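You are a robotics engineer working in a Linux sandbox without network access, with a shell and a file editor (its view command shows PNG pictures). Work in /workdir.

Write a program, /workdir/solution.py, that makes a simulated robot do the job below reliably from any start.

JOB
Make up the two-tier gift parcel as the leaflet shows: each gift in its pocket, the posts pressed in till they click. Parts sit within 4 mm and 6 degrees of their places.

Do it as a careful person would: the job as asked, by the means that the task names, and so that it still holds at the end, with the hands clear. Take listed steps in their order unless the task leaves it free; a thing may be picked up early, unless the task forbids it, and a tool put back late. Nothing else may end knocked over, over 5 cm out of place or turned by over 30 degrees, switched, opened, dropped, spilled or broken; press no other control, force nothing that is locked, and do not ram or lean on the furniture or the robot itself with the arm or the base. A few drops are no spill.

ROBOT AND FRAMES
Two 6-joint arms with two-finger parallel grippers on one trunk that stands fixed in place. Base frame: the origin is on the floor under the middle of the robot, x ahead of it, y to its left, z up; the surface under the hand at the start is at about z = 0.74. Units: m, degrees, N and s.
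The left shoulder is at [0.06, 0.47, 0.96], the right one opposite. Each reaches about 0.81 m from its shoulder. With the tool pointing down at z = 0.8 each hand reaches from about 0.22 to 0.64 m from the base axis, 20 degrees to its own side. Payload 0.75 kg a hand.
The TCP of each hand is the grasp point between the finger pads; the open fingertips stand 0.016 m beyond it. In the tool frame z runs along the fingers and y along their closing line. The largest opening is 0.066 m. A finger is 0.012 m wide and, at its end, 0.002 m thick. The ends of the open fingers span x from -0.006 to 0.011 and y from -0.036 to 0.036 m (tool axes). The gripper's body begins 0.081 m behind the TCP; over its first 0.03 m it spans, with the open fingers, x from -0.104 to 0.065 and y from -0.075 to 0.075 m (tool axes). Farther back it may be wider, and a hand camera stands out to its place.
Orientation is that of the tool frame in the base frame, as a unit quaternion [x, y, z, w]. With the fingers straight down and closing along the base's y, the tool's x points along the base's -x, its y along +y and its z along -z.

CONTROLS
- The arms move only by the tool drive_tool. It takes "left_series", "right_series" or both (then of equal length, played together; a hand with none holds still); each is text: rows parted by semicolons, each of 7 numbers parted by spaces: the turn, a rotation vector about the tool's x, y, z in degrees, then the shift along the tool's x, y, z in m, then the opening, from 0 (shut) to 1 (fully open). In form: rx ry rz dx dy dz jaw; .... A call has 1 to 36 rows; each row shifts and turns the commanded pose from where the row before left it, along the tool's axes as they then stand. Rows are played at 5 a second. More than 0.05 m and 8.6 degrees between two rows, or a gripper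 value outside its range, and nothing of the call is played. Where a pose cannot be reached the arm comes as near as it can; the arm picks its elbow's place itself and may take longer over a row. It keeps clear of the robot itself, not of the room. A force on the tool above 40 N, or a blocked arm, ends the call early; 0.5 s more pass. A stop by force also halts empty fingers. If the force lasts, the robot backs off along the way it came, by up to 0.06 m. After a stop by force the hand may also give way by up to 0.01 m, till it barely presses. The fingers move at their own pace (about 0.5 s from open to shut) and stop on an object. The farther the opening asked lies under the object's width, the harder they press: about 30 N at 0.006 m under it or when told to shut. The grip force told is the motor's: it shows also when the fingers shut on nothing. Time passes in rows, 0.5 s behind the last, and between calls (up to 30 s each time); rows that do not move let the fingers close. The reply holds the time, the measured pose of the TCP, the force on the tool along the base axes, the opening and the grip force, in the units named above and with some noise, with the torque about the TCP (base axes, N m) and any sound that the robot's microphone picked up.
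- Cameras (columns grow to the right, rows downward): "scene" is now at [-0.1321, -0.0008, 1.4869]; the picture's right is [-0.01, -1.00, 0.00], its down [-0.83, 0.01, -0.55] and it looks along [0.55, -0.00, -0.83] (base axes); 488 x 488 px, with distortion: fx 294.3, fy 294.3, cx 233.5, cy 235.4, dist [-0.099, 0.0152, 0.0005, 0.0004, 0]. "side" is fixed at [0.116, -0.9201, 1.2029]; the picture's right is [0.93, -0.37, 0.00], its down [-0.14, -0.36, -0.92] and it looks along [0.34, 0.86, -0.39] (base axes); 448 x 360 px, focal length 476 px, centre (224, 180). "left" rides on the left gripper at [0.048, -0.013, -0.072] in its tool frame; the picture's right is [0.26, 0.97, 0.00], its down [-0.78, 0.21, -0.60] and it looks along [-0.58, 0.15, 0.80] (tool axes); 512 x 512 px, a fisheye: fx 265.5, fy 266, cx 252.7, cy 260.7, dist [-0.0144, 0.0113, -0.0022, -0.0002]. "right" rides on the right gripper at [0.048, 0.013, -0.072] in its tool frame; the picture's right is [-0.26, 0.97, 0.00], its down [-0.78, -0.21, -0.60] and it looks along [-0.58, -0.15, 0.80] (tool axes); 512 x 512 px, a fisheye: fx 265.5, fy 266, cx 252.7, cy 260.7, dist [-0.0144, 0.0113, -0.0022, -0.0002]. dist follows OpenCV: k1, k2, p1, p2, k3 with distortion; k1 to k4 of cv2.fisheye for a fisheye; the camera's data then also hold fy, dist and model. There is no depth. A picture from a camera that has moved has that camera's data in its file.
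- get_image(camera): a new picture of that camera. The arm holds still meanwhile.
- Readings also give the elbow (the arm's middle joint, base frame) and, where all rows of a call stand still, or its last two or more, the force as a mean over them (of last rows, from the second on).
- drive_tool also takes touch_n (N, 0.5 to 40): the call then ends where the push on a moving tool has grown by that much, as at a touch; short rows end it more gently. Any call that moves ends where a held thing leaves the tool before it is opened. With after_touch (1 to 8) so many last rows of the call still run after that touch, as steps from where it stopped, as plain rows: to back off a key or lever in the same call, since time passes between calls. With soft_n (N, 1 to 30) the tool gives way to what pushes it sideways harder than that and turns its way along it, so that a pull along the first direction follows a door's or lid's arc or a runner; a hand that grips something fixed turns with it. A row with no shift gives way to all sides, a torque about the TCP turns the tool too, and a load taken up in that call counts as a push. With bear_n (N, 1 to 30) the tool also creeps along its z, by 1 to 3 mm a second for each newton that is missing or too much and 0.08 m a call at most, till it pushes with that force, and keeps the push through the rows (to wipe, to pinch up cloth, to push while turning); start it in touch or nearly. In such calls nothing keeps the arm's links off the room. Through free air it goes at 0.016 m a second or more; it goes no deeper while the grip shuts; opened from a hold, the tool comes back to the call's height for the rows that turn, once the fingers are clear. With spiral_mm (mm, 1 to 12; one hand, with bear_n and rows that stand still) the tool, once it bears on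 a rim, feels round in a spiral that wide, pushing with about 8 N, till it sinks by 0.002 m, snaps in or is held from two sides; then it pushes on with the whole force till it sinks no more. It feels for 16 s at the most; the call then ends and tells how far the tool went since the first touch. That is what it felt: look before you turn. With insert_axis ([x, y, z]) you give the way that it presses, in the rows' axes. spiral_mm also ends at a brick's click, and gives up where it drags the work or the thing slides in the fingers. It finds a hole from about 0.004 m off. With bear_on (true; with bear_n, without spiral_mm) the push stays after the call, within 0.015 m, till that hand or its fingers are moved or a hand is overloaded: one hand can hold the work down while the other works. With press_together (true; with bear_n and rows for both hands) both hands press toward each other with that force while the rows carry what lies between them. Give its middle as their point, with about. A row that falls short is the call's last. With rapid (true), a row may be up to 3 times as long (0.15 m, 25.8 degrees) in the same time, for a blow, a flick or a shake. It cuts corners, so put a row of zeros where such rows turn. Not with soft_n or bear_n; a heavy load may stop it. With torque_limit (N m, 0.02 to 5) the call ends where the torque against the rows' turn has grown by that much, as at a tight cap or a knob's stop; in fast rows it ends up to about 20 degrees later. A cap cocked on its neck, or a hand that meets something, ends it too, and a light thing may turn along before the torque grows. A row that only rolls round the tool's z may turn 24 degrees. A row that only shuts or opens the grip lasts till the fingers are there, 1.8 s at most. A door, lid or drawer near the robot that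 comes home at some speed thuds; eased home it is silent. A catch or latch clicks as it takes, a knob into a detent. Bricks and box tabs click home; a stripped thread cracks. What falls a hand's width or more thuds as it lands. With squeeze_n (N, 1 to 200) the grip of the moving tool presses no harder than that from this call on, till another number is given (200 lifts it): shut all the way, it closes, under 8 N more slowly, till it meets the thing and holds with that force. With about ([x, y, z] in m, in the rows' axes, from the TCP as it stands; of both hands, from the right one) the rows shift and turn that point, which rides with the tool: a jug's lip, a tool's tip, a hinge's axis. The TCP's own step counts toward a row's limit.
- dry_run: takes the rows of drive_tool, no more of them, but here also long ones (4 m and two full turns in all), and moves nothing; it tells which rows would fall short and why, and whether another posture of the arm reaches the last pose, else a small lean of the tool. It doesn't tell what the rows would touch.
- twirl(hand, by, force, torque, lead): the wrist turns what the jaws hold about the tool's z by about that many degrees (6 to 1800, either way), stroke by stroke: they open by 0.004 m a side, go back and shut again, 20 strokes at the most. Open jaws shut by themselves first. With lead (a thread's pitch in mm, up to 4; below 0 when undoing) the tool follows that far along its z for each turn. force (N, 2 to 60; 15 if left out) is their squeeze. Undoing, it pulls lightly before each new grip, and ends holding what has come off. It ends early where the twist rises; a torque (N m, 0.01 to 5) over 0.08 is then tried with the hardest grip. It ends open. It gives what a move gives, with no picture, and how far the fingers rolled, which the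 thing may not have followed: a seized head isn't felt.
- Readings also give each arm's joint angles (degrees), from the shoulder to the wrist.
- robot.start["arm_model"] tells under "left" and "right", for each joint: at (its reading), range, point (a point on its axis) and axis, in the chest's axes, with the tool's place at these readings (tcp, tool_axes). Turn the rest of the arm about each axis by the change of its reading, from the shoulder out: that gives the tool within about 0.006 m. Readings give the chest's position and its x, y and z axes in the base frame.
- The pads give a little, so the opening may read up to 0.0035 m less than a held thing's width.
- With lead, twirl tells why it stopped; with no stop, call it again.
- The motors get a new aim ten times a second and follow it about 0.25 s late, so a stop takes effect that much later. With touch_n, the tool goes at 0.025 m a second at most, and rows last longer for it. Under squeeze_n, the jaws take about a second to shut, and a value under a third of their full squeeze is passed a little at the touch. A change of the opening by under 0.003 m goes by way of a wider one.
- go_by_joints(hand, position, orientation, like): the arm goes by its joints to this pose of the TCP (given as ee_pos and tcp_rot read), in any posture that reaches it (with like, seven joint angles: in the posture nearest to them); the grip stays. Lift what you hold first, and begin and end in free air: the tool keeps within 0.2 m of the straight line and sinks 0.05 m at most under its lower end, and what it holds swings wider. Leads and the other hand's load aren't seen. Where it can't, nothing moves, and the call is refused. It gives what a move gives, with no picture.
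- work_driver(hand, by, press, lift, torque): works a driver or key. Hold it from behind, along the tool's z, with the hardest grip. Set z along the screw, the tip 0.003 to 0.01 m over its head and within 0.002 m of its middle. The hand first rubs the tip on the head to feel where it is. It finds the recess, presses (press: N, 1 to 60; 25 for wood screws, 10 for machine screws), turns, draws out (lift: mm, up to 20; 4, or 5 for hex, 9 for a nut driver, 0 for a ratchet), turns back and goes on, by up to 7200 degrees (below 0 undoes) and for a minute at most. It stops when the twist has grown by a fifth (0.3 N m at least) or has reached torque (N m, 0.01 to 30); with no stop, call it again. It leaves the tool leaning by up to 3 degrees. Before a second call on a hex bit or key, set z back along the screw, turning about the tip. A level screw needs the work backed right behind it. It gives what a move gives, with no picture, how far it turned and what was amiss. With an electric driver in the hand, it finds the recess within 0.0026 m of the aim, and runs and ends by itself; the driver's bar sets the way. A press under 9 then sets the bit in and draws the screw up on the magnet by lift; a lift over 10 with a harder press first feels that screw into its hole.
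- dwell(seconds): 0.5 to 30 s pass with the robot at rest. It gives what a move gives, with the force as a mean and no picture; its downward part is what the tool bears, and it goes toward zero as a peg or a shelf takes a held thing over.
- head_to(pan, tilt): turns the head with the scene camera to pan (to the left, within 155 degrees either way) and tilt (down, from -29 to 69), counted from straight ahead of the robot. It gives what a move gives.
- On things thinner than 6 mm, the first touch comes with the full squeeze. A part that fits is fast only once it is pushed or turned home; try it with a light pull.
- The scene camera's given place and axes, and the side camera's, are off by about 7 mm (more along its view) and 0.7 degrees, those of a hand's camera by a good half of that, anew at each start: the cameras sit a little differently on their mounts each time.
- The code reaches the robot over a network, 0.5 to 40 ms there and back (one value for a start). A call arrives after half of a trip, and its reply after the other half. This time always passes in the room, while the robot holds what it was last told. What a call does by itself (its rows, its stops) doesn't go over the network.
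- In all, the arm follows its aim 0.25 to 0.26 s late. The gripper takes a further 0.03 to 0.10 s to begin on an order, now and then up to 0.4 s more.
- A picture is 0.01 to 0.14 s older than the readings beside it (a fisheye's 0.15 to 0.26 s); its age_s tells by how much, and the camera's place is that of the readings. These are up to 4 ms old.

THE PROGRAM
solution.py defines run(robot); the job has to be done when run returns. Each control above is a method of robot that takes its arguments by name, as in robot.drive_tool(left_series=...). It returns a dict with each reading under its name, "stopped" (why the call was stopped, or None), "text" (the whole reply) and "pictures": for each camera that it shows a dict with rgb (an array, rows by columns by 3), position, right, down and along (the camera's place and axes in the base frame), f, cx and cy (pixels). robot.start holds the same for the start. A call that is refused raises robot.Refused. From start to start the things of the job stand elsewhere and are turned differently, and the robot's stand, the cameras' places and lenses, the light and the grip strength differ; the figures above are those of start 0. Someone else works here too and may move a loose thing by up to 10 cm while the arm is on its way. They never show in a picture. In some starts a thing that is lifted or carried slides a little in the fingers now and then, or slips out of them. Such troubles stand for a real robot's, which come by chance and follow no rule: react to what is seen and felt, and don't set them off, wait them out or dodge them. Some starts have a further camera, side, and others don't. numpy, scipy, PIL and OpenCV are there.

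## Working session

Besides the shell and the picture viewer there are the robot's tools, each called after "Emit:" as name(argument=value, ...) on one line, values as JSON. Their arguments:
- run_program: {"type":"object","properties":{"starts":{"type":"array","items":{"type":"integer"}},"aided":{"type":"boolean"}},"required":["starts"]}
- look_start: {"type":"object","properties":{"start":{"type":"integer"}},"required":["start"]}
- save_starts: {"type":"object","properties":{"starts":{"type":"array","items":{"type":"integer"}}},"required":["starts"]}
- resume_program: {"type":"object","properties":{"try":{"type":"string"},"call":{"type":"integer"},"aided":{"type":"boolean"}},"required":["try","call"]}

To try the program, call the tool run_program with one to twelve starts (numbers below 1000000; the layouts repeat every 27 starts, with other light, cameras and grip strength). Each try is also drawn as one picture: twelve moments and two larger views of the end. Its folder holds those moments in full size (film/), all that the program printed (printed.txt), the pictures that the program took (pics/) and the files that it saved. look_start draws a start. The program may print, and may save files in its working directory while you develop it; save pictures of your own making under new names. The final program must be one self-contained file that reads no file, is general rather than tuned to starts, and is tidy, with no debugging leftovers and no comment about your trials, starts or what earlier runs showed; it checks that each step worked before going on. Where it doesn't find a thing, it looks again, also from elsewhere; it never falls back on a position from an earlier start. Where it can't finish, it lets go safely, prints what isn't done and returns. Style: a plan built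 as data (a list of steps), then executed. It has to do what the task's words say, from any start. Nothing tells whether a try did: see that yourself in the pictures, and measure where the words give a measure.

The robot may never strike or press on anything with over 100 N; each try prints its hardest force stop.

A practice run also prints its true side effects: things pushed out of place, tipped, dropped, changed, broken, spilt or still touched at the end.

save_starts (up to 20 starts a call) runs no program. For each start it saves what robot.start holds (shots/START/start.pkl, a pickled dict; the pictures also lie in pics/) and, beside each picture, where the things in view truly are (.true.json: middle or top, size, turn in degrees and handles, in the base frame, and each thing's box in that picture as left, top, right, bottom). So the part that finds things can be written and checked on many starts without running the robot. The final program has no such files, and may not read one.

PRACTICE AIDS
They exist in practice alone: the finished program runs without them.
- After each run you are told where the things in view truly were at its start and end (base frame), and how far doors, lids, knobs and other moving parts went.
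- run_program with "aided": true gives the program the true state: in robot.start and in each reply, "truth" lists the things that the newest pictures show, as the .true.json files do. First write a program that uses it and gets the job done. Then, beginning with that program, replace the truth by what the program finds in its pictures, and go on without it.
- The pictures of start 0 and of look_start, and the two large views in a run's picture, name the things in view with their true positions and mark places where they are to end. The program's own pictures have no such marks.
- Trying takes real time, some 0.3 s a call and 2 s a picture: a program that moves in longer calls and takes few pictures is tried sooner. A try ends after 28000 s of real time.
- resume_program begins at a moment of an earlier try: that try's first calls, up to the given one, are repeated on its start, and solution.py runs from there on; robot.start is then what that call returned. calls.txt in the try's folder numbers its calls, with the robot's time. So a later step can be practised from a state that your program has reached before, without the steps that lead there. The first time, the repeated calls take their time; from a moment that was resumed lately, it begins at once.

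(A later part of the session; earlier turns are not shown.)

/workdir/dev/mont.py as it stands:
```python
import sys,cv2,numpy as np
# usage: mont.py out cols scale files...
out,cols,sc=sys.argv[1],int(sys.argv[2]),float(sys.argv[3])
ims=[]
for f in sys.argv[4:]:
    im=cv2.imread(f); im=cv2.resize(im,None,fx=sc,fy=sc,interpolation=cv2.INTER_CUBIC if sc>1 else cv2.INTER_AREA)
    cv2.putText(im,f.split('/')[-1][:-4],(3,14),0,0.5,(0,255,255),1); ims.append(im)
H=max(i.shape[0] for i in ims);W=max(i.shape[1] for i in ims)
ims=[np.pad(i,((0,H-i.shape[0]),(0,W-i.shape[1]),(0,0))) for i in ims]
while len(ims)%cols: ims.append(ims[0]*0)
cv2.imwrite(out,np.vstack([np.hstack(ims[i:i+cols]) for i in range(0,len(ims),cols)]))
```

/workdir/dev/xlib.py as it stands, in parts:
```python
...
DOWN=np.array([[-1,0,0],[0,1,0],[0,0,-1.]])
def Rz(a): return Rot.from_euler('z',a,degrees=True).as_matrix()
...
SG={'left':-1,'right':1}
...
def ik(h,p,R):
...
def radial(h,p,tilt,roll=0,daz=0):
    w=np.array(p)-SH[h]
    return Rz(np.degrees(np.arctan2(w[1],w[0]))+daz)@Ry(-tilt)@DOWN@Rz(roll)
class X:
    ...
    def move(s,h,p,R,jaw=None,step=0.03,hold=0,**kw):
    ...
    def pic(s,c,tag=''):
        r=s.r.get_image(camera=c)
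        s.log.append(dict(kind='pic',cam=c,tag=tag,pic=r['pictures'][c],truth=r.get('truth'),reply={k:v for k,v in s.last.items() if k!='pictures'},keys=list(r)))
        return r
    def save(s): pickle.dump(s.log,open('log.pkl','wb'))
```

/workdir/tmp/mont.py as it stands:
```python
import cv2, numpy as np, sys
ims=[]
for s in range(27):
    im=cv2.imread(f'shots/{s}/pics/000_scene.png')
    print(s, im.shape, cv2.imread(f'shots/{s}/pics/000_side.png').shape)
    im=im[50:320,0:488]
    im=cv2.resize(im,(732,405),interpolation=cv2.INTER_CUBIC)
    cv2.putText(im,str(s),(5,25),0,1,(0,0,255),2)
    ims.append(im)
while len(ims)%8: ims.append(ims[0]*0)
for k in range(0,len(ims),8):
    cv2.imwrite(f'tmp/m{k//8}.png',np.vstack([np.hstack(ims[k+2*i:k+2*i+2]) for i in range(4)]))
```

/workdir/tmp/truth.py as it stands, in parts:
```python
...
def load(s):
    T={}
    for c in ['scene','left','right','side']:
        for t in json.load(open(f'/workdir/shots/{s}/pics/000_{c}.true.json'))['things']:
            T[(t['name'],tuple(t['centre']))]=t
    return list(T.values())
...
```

View /workdir/tmp/a.png

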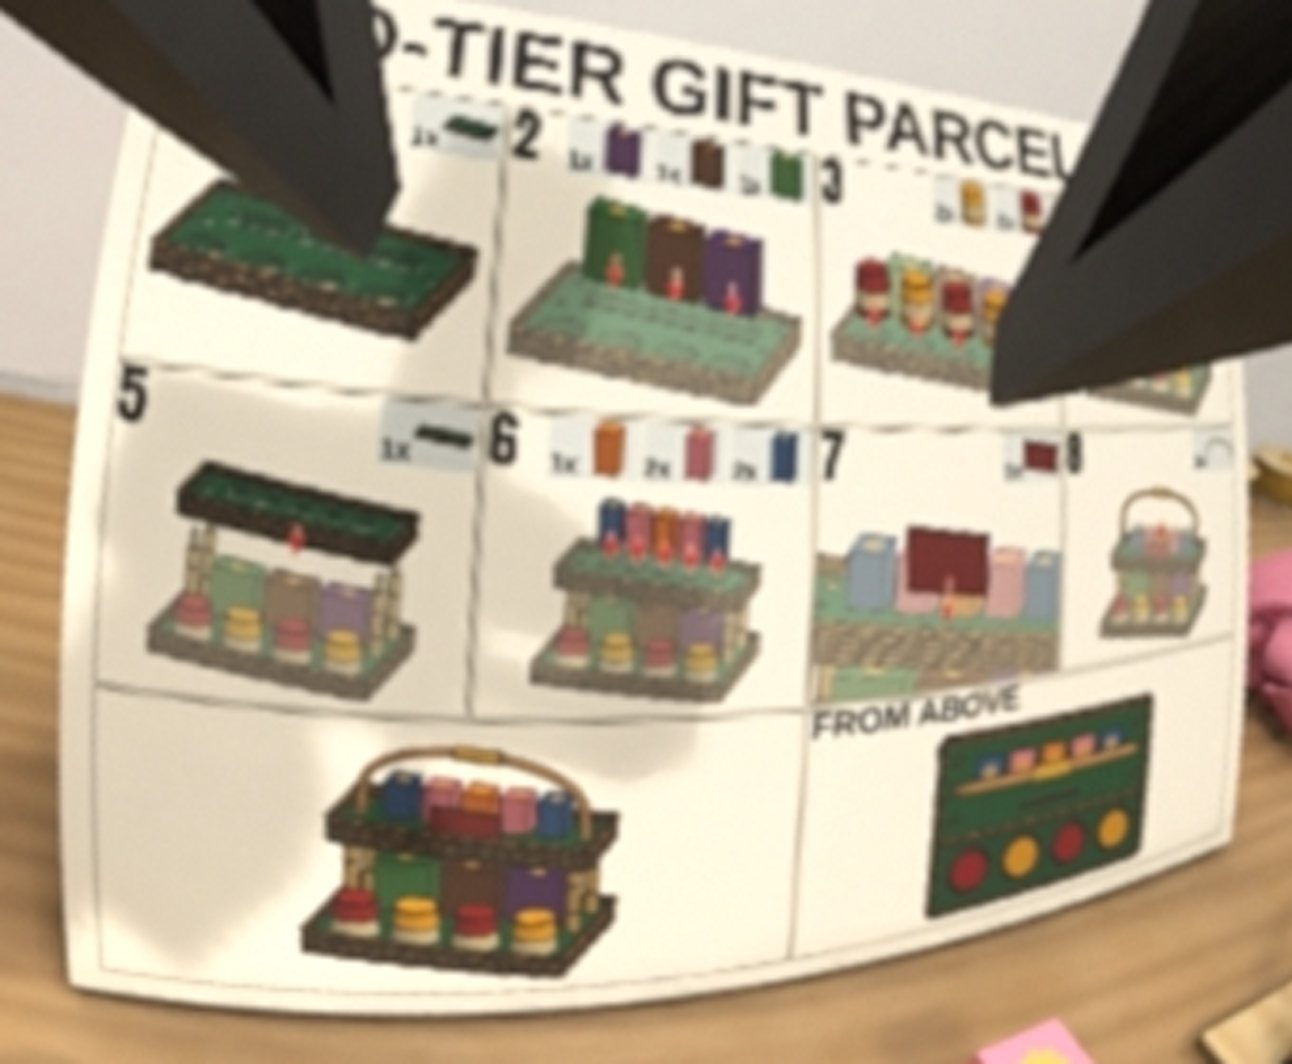

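View /workdir/tmp/b.png

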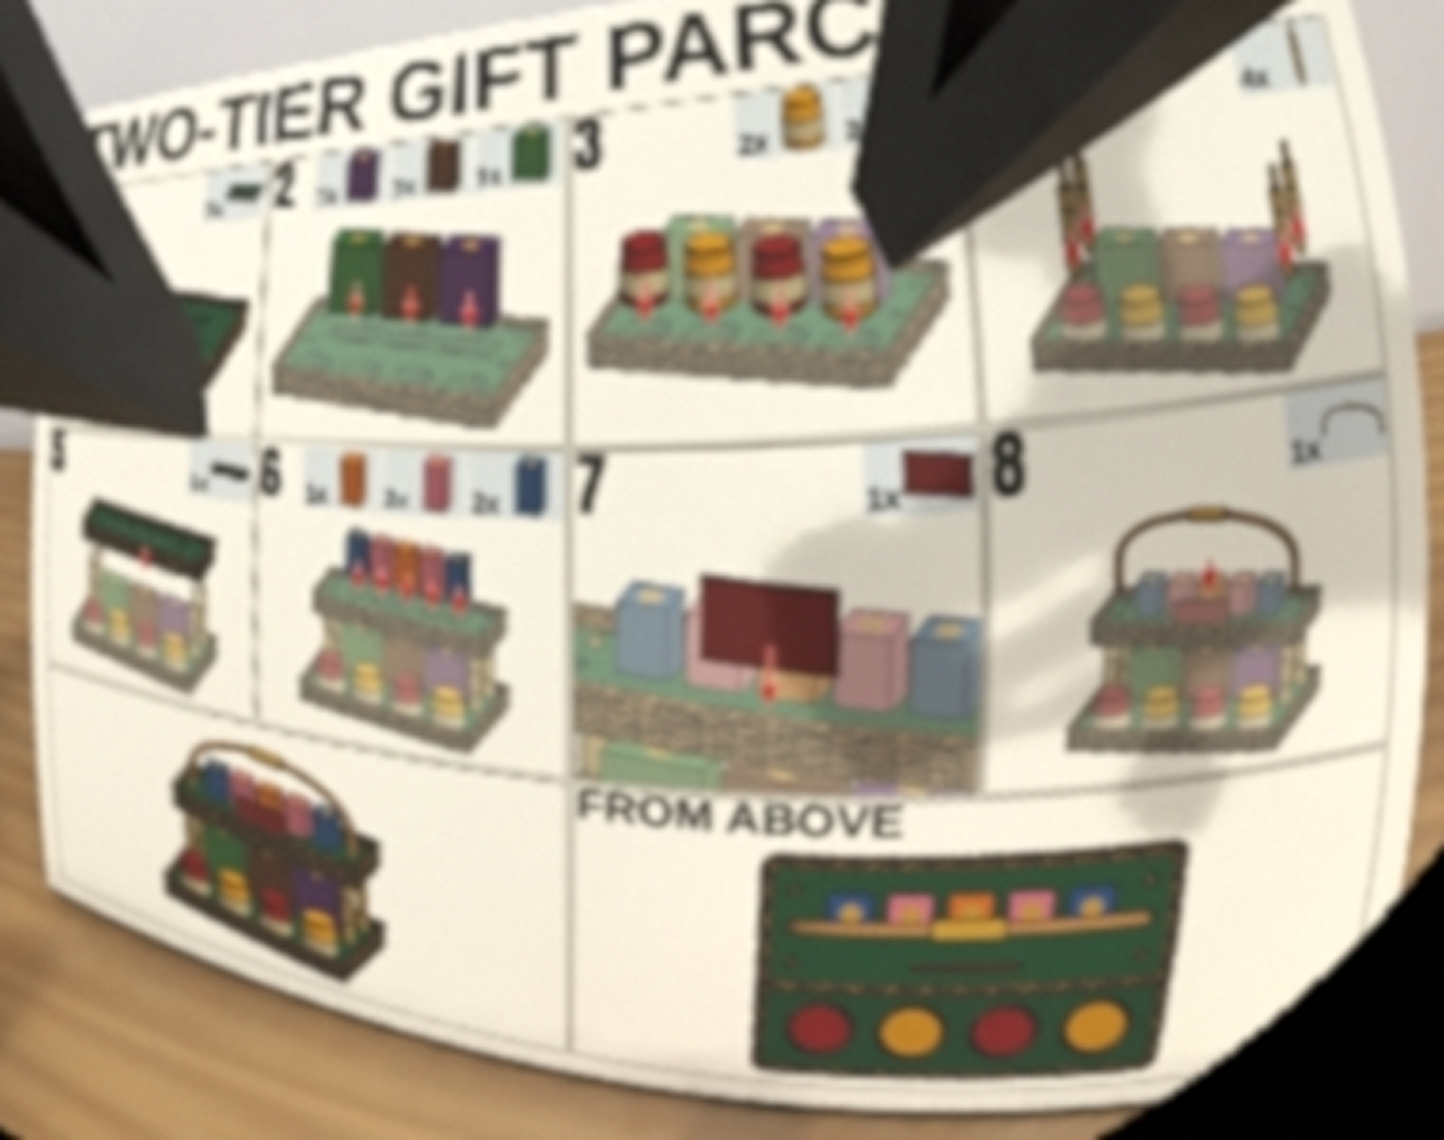

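```bash
cd /workdir; python3 -c "
import cv2,numpy as np
ims=[]
for s in range(27):
    import pickle,sys
    sys.path.insert(0,'tmp'); from truth import load
    P=pickle.load(open(f'shots/{s}/start.pkl','rb'))['pictures']['scene']
    a=[t for t in load(s) if 'arch' in t['name']][0]['centre']
    c=np.array([a[0]+0.16,a[1]+0.29,0.87])-P['position']
    x,y,z=c@P['right'],c@P['down'],c@P['along']
    u,v=int(P['cx']+P['f']*x/z),int(P['cy']+P['f']*y/z); k=P['f']/z
    w,h=int(0.26*k),int(0.19*k)
    im=cv2.imread(f'shots/{s}/pics/000_scene.png')[max(v-h,0):v+h,u-w:u+w]
    ims.append(cv2.resize(im,(312,228),interpolation=cv2.INTER_CUBIC))
ims+= [ims[0]*0]*3
cv2.imwrite('tmp/a.png',np.vstack([np.hstack(ims[i:i+5]) for i in range(0,30,5)]))
"
cd dev; cat > e2.py <<'E'
def run(robot):
    x=X(robot)
    x.move('left',[0.3,0.5,1.05],DOWN)
    h='right'
    x.move(h,[0.35,-0.2,0.95],DOWN)
    for p,t,ro in (([0.42,-0.03,0.90],15,0),([0.42,-0.03,0.85],10,45),([0.40,-0.05,0.81],0,45),([0.45,-0.09,0.805],0,45),([0.45,-0.09,0.805],0,-45),([0.40,-0.2,0.92],0,0),([0.45,-0.27,0.92],0,25),([0.5,-0.3,0.90],0,25),([0.46,-0.40,0.90],0,10),([0.46,-0.40,0.84],0,10),([0.34,-0.40,0.84],0,10),([0.34,-0.3,0.88],0,30),([0.33,-0.3,0.82],0,30),([0.33,-0.38,0.81],0,20),([0.33,-0.22,0.81],0,40),([0.40,-0.25,0.83],25,30),([0.40,-0.33,0.83],25,20),([0.40,-0.33,0.92],0,20),([0.53,-0.46,0.92],0,-90),([0.55,-0.47,0.82],0,-90),([0.53,-0.46,0.92],0,-90)):
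        x.move(h,p,radial(h,p,t,ro),hold=2); x.pic(h)
    x.move(h,[0.3,-0.5,1.0],DOWN)
    x.pic('side'); x.pic('scene')
    x.save()
E
cat xlib.py e2.py > ../solution.py
```

```text
(no output)
```

View /workdir/tmp/a.png

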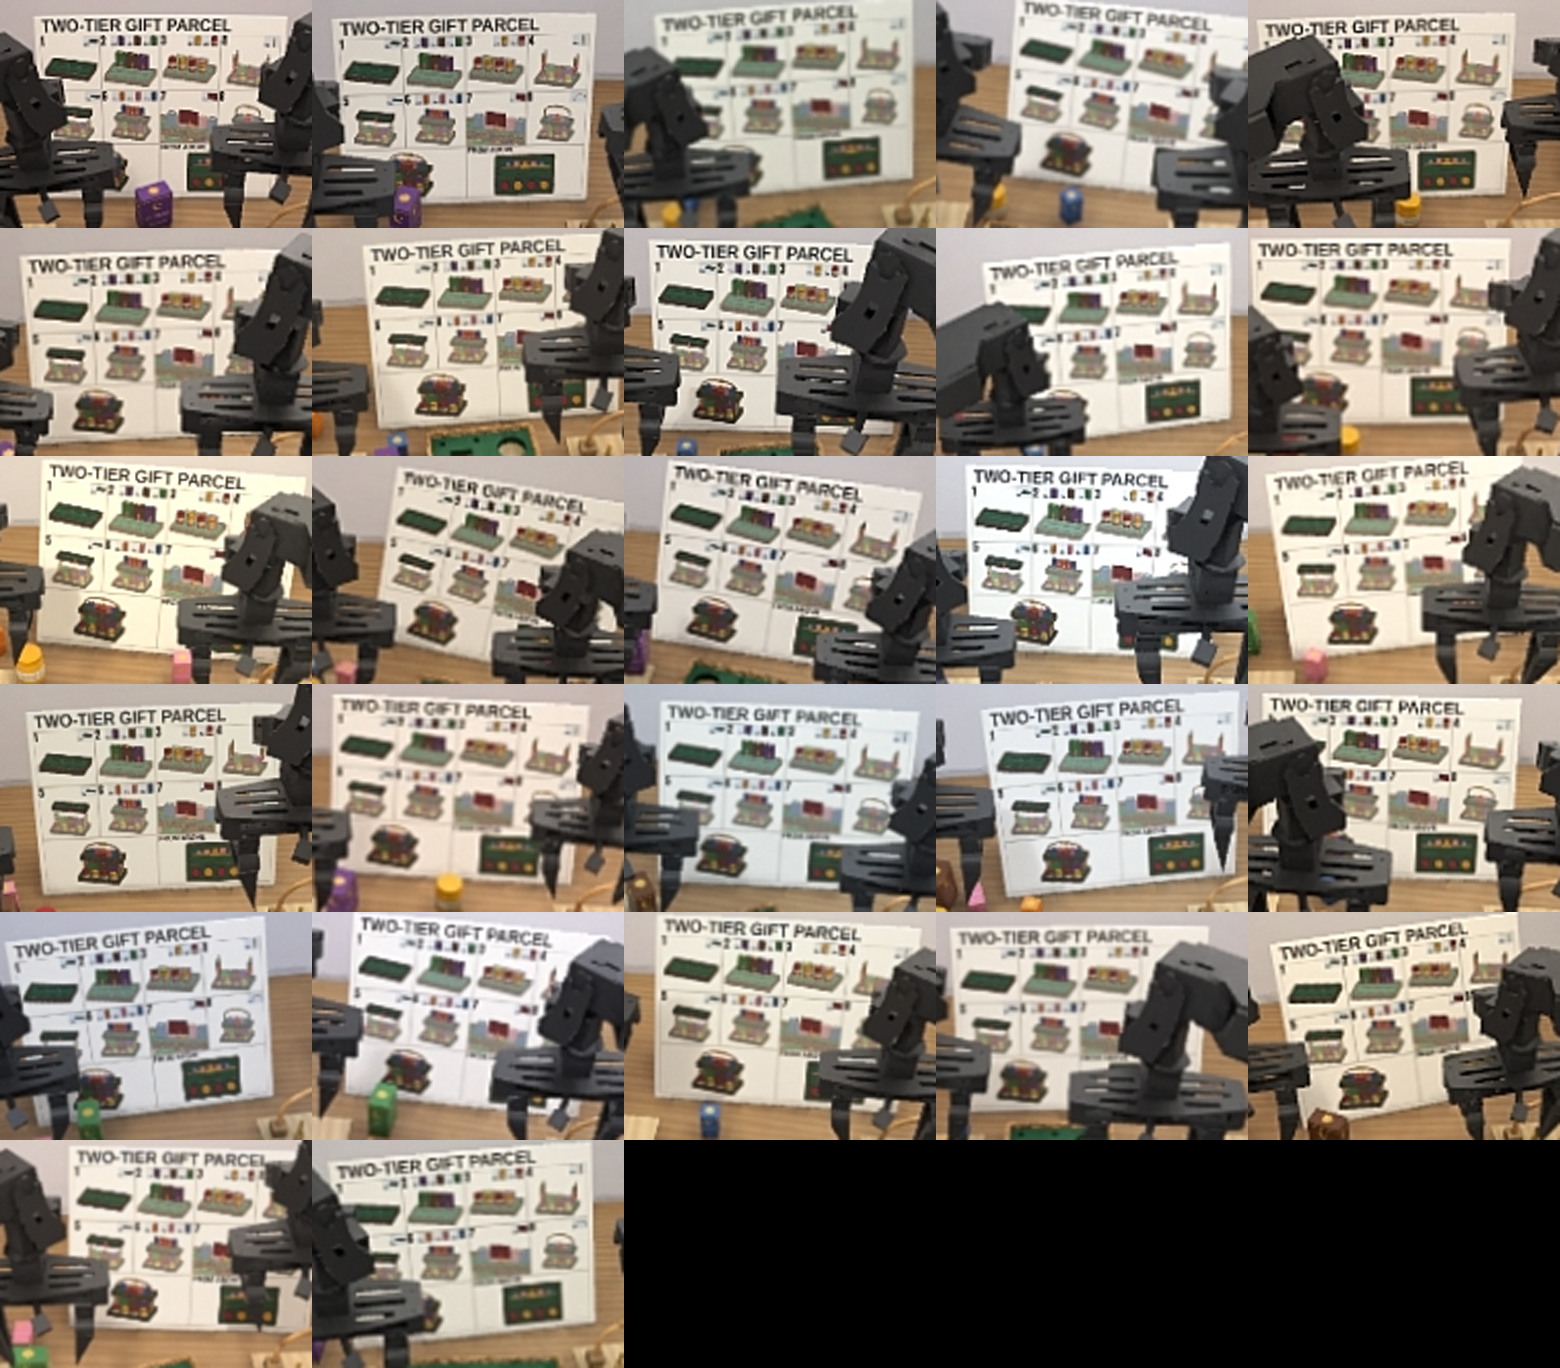

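Emit:
run_program(starts=[10], aided=true)

```text
start 10: the program ran to its end; ended at 48 s after 47 calls; force stops 0; side effects: none; picture: runs/006_start10/film.png
truly, at the start (base frame, m): large rattan tray middle [0.436, 0.006, 0.756], turned -91.0 degrees; tea carton middle [0.722, 0.337, 0.778], turned -40.0 degrees; coffee carton middle [0.407, 0.509, 0.778], turned -114.0 degrees; date carton middle [0.559, 0.491, 0.778], turned -125.0 degrees; small jam jar middle [0.304, 0.432, 0.776], turned -113.0 degrees; small honey jar middle [0.576, 0.183, 0.776], turned -64.0 degrees; small jam jar middle [0.408, 0.304, 0.776], turned -85.0 degrees; small honey jar middle [0.398, 0.227, 0.776], turned -7.0 degrees; small rattan tray middle [0.337, -0.3, 0.764], turned -90.0 degrees; sweet carton middle [0.422, 0.386, 0.775], turned -88.0 degrees; sweet carton middle [0.589, -0.063, 0.767], turned -87.0 degrees; sweet carton middle [0.638, 0.256, 0.767], turned 137.0 degrees; sweet carton middle [0.475, 0.207, 0.775], turned 74.0 degrees; sweet carton middle [0.493, 0.322, 0.775], turned 125.0 degrees; greeting sign middle [0.457, -0.395, 0.771], turned -90.0 degrees; rattan arch middle [0.552, -0.3, 0.8], turned -90.0 degrees
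truly, at the end (base frame, m): large rattan tray middle [0.436, 0.006, 0.756], turned -91.0 degrees; tea carton middle [0.722, 0.337, 0.778], turned -40.0 degrees; coffee carton middle [0.407, 0.509, 0.778], turned -114.0 degrees; date carton middle [0.559, 0.491, 0.778], turned -125.0 degrees; small jam jar middle [0.304, 0.432, 0.776], turned -113.0 degrees; small honey jar middle [0.576, 0.183, 0.776], turned -64.0 degrees; small jam jar middle [0.408, 0.304, 0.776], turned -85.0 degrees; small honey jar middle [0.398, 0.227, 0.776], turned -7.0 degrees; small rattan tray middle [0.337, -0.3, 0.764], turned -90.0 degrees; sweet carton middle [0.422, 0.386, 0.775], turned -88.0 degrees; sweet carton middle [0.589, -0.063, 0.767], turned -87.0 degrees; sweet carton middle [0.638, 0.256, 0.767], turned 137.0 degrees; sweet carton middle [0.475, 0.207, 0.775], turned 74.0 degrees; sweet carton middle [0.493, 0.322, 0.775], turned 125.0 degrees; greeting sign middle [0.457, -0.395, 0.771], turned -90.0 degrees; rattan arch middle [0.552, -0.3, 0.8], turned -90.0 degrees
 0.19] dq [ 0.13  1.55 -0.6   0.29  0.18 -0.16] F [5.0, 6.2, -0.9] w 0.066 0.1 None []
r 19.2 cmd [ 0.45 -0.27  0.92] err [-2.4  0.7 -3.8] [0.1  0.8  0.37] dq [ 0.02  0.35  0.24  0.48  0.09 -0.52] F [-3.8, 0.0, -1.8] w 0.066 0.1 None []
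r 20.8 cmd [ 0.5 -0.3  0.9] err [-1.5  1.7  2.3] [0.69 0.09 0.21] dq [-0.03 -0.4   0.21  0.72  0.03 -0.48] F [-6.3, -2.7, -0.2] w 0.066 0.2 None []
r 22.5 cmd [ 0.46 -0.4   0.9 ] err [-0.7  2.1 -9.3] [ 0.34  1.6  -0.04] dq [ 0.01  1.63 -0.48  0.69  0.37 -0.26] F [6.8, 1.4, -0.9] w 0.066 0.0 None []
r 24.1 cmd [ 0.46 -0.4   0.84] err [2.  2.4 5.5] [ 0.57 -0.34 -0.16] dq [ 0.04 -0.47 -0.5   0.62  0.54 -0.17] F [1.0, -0.3, 2.0] w 0.066 0.2 None []
r 26.0 cmd [ 0.34 -0.4   0.84] err [-1.3  1.1 -2.8] [ 0.31  1.04 -0.14] dq [-0.11  0.79 -0.32  0.79  0.47 -0.53] F [5.1, 0.8, -1.7] w 0.066 0.0 None []
r 27.7 cmd [ 0.34 -0.3   0.88] err [-0.9 -0.3  1. ] [ 0.46 -0.11 -0.12] dq [-0.17 -0.45  0.37  0.42 -0.25 -0.29] F [-3.4, -2.4, -1.8] w 0.066 0.2 None []
r 29.3 cmd [ 0.33 -0.3   0.82] err [3.1 0.8 6.5] [ 0.7  -0.45 -0.36] dq [-0.39 -0.92 -0.38  0.52  0.56 -0.41] F [1.0, -0.6, 3.1] w 0.066 0.1 None []
r 30.8 cmd [ 0.33 -0.38  0.81] err [-1.6  3.2 -5.1] [0.47 1.02 0.08] dq [ 0.17  1.23 -0.32  1.28 -0.08 -0.93] F [4.3, 1.6, -3.3] w 0.066 0.0 None []
r 33.0 cmd [ 0.33 -0.22  0.81] err [ 0.7 -0.2  3.3] [ 0.58 -0.44 -0.39] dq [-0.17 -0.74  0.4   0.18 -0.38  0.1 ] F [-4.0, -3.2, 0.5] w 0.066 0.0 None []
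r 34.7 cmd [ 0.4  -0.25  0.83] err [-1.   0.5 -5.8] [-0.41  1.1   0.2 ] dq [-0.02  1.06 -0.54  1.15  0.62 -1.2 ] F [4.2, 4.5, -1.9] w 0.066 0.1 None []
r 36.2 cmd [ 0.4  -0.33  0.83] err [-1.4  1.8 -5.9] [0.14 1.03 0.2 ] dq [ 0.05  1.12 -0.31  2.46  0.09 -2.31] F [4.6, 2.6, -2.5] w 0.066 0.1 None []
r 38.0 cmd [ 0.4  -0.33  0.92] err [-1.9 -0.3  2.2] [ 0.81 -0.33 -0.09] dq [-0.27 -0.86  0.7   0.7  -0.45 -0.49] F [-5.4, -1.8, -0.6] w 0.066 0.0 None []
r 41.3 cmd [ 0.53 -0.46  0.92] err [-1.8  3.7  0.4] [ 0.57 -0.07 -0.  ] dq [ 0.22 -0.41  0.59  0.59 -0.27  0.05] F [-6.8, 0.0, -1.1] w 0.066 0.1 None []
r 43.1 cmd [ 0.55 -0.47  0.82] err [0.2 3.3 3.8] [ 0.97 -0.49  0.16] dq [-0.01 -0.62  0.33  1.11 -0.19 -0.71] F [1.0, 0.4, 2.0] w 0.066 0.0 None []
r 44.8 cmd [ 0.53 -0.46  0.92] err [ -2.7  -0.3 -17.8] [ 0.71  2.03 -0.  ] dq [-0.35  1.91  0.43  0.77 -0.32 -0.58] F [0.7, -0.5, -2.8] w 0.066 0.1 None []
r 47.8 cmd [ 0.3 -0.5  1. ] err [ 2.6  0.7 -2.3] [1.03 0.23 0.46] dq [-0.57  0.84 -0.24  1.01 -0.23 -1.24] F [3.9, 0.7, 0.6] w 0.066 0.0 None []
```

```bash
cd /workdir/runs/006_start10; python3 /workdir/dev/mont.py /workdir/tmp/a.png 3 1 $(ls pics/*right.png | sed -n '2p;3p;5p;8p;11p;13p;15p;17p;21p')
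```

```text
(no output)
```

View /workdir/tmp/a.png

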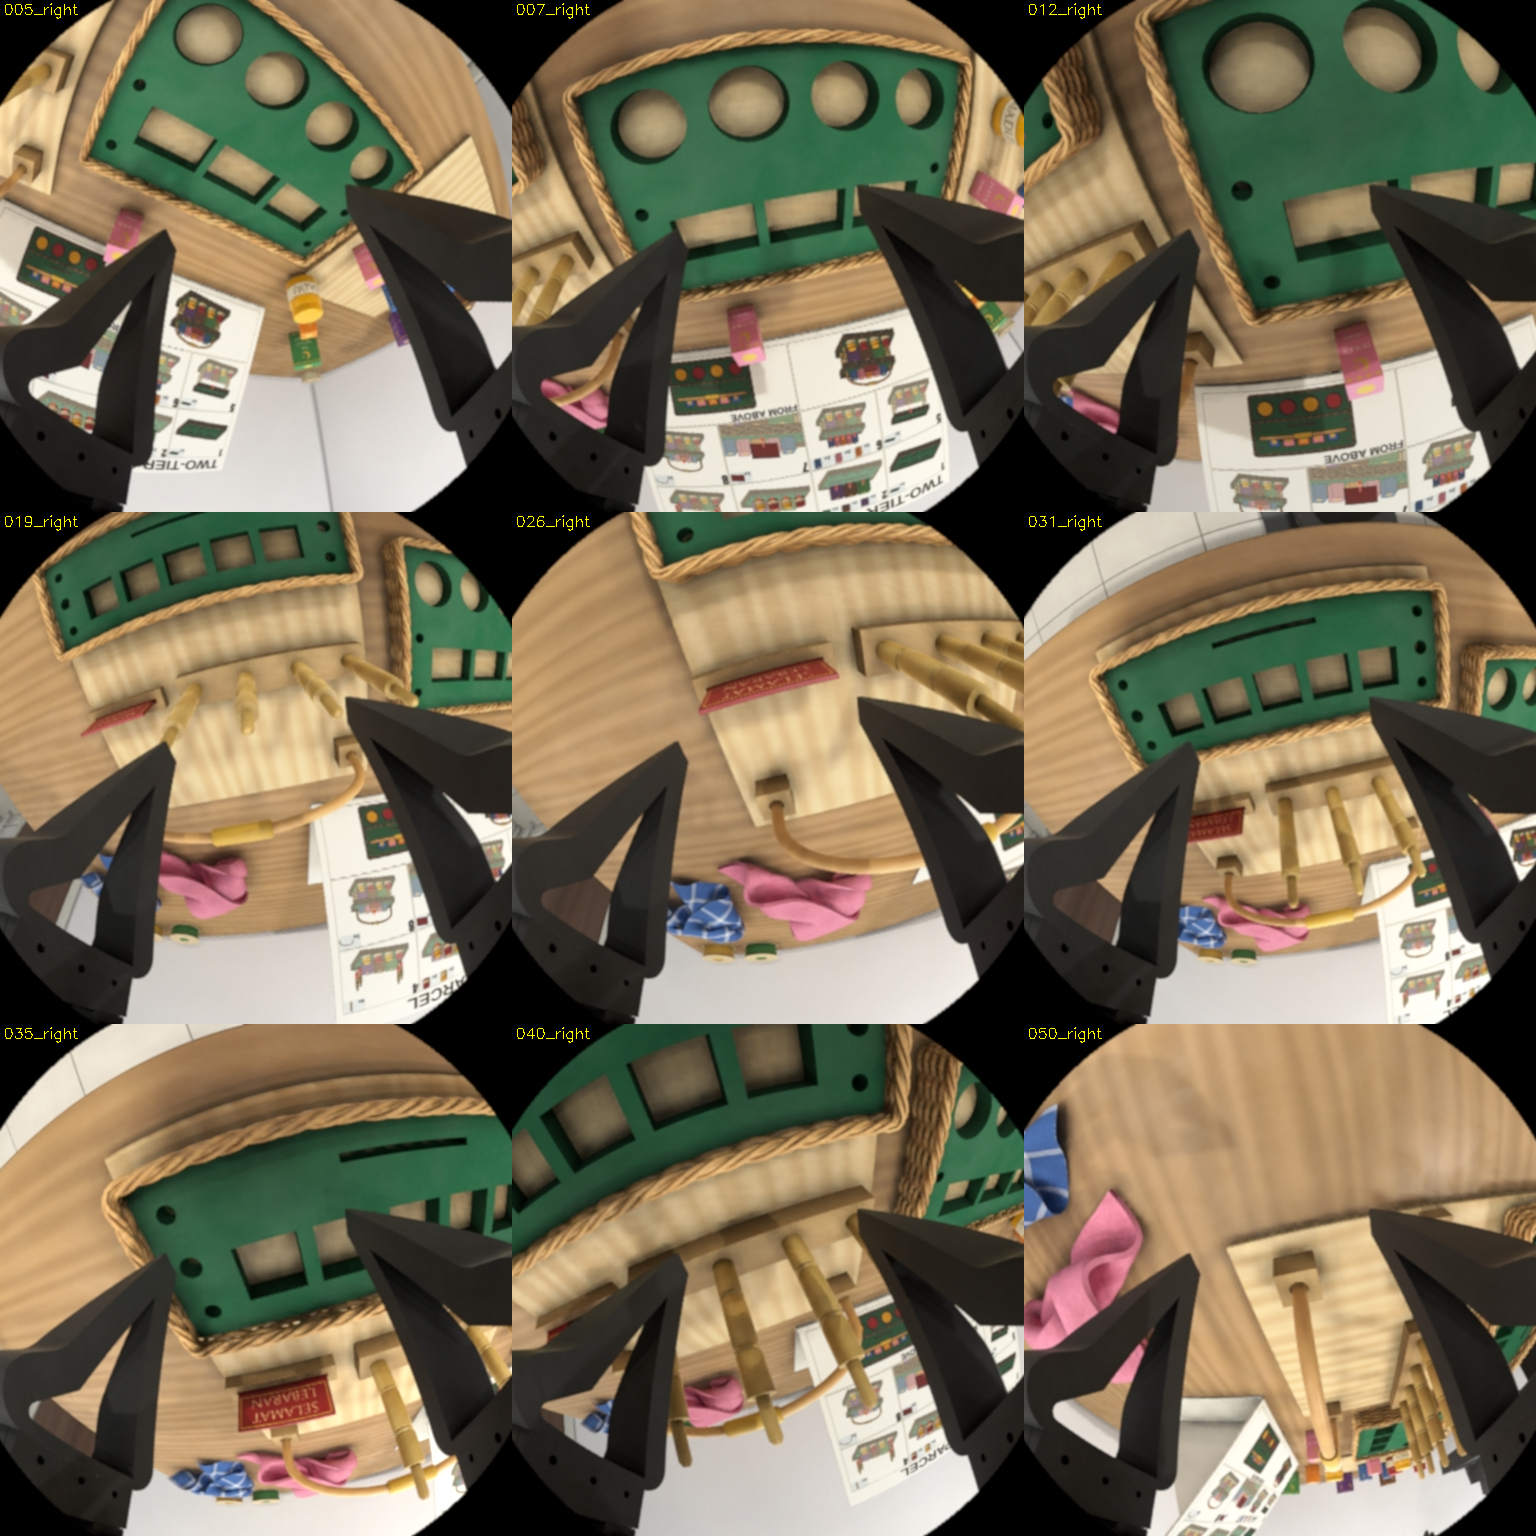

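```bash
cd /workdir/dev; cat > vlib.py <<'E'
import numpy as np, cv2, pickle
from scipy.spatial.transform import Rotation as Rot
from scipy import ndimage as ndi
from xlib import *
def T_(R=np.eye(3),p=(0,0,0)):
    T=np.eye(4); T[:3,:3]=R; T[:3,3]=p; return T
def inv(T): return T_(T[:3,:3].T,-T[:3,:3].T@T[:3,3])
def ap(T,P): return np.asarray(P)@T[:3,:3].T+T[:3,3]
def ex(v): return T_(Rot.from_rotvec(v[3:]).as_matrix(),v[:3])
def lg(T): return np.r_[T[:3,3],Rot.from_matrix(T[:3,:3]).as_rotvec()]
class Cam:
    def __init__(s,P):
        s.rgb=P['rgb']; R=np.c_[P['right'],P['down'],P['along']]
        u,_,v=np.linalg.svd(R); s.T=T_(u@v,P['position'])
        s.f=np.array([P['f'],P.get('fy',P['f'])]); s.c=np.array([P['cx'],P['cy']]); s.d=P.get('dist'); s.model=P.get('model')
    def pc(s,Q):
        Q=np.atleast_2d(Q)
        if s.model=='fisheye':
            r=np.hypot(Q[:,0],Q[:,1])+1e-12; t=np.arctan2(r,Q[:,2]); k=s.d
            td=t*(1+k[0]*t**2+k[1]*t**4+k[2]*t**6+k[3]*t**8)
            return Q[:,:2]*(td/r)[:,None]*s.f+s.c
        x=Q[:,:2]/Q[:,2:]
        if s.d is not None:
            k1,k2,p1,p2,k3=s.d; r2=(x**2).sum(1); a,b=x.T
            x=x*(1+k1*r2+k2*r2**2+k3*r2**3)[:,None]+np.c_[2*p1*a*b+p2*(r2+2*a*a),p1*(r2+2*b*b)+2*p2*a*b]
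        return x*s.f+s.c
    def proj(s,P,T=None): return s.pc(ap(inv(s.T if T is None else T),P))
    def ray(s,uv):
        x=(np.atleast_2d(uv)-s.c)/s.f
        td=np.hypot(*x.T)+1e-12; t=td.copy(); k=s.d
        for i in range(8): t=td/(1+k[0]*t**2+k[1]*t**4+k[2]*t**6+k[3]*t**8)
        return np.c_[x*(np.sin(t)/td)[:,None],np.cos(t)]
def pics(run): return [e for e in pickle.load(open(f'/workdir/runs/{run}/log.pkl','rb')) if e['kind']=='pic']
E
cat > t1.py <<'E'
from vlib import *
L=pics('006_start10')
out=[]
for i,(c,yaw,z,hw,hh) in ((1,((0.436,0.006),-91,0.762,0.16,0.12)),(11,((0.337,-0.3),-90,0.77,0.16,0.08))):
    cam=Cam(L[i]['pic']); T=T_(Rz(yaw),[*c,z])
    xs,ys=np.meshgrid(np.arange(-hw,hw,0.00025),np.arange(hh,-hh,-0.00025))
    uv=cam.proj(ap(T,np.c_[xs.ravel(),ys.ravel(),0*xs.ravel()])).reshape(*xs.shape,2).astype(np.float32)
    im=cv2.remap(cam.rgb[...,::-1],uv,None,cv2.INTER_CUBIC); out.append(im)
cv2.imwrite('../tmp/a.png',np.vstack(out))
E
python3 t1.py
```

```text
(no output)
```

View /workdir/tmp/a.png

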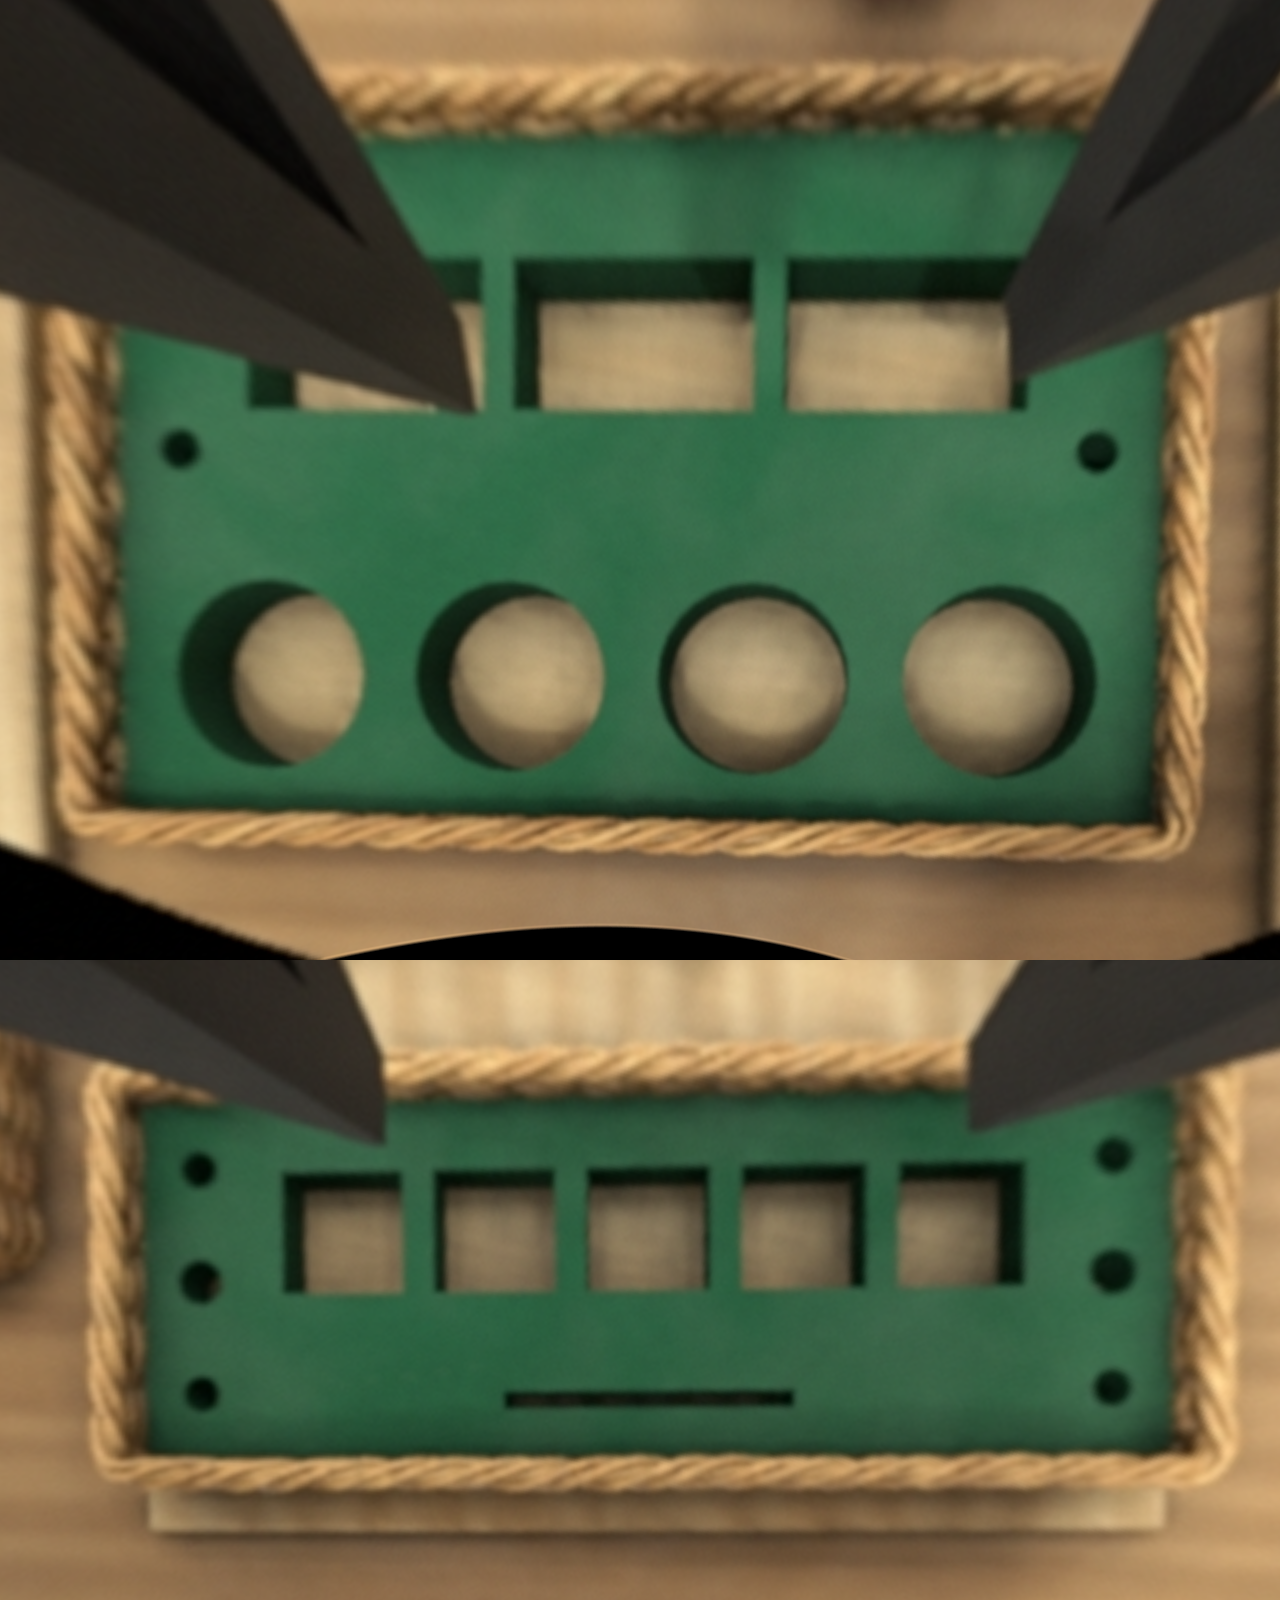

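```bash
cd /workdir/dev; cat > e3.py <<'E'
def run(robot):
    x=X(robot)
    tr=[t for t in robot.start['truth'] if t['name'].startswith('large')][0]
    c=np.array(tr['centre'])
    rng=np.random.default_rng(0)
    x.move('left',[0.3,0.5,1.05],DOWN)
    for h in ('right','left'):
        x.move(h,[0.35,-0.2*SG[h],1.0],DOWN)
        n=0
        cs=[c]*26+([np.array([t for t in robot.start['truth'] if t['name'].startswith('small rattan')][0]['centre'])]*10 if h=='right' else [])
        while n<len(cs):
            c_=cs[n]
            p=c_+[rng.uniform(-0.16,0.06),rng.uniform(-0.18,0.18),rng.uniform(0.13,0.24)]
            R=radial(h,p,rng.uniform(-20,40),rng.uniform(-80,80),rng.uniform(-50,50))
            q=ik(h,p,R)
            if q is None or q[4]<25 or abs(q[3])>60 or q[2]<30: continue
            pc=p+R@[0.048,0,-0.072]; d=R.T@(c_-pc); d/=np.linalg.norm(d)
            if d@[-0.15,0,0.99]<0.9: continue
            p0,R0=x.cmd[h]
            rv=Rot.from_matrix(R0.T@R).as_rotvec()
            qs=[ik(h,p0+(p-p0)*t,R0@Rot.from_rotvec(rv*t).as_matrix()) for t in np.linspace(0,1,10)]
            if any(a is None or a[4]<20 or abs(a[5])>150 for a in qs): continue
            x.move(h,p,R,hold=4); x.pic(h); n+=1
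        x.move(h,[0.35,-0.3*SG[h],1.0],DOWN)
        x.move(h,[0.3,-0.5*SG[h],1.05],DOWN)
    x.pic('scene')
    x.save()
    print('.'*1500)
E
cat xlib.py e3.py > ../solution.py
```

```text
(no output)
```

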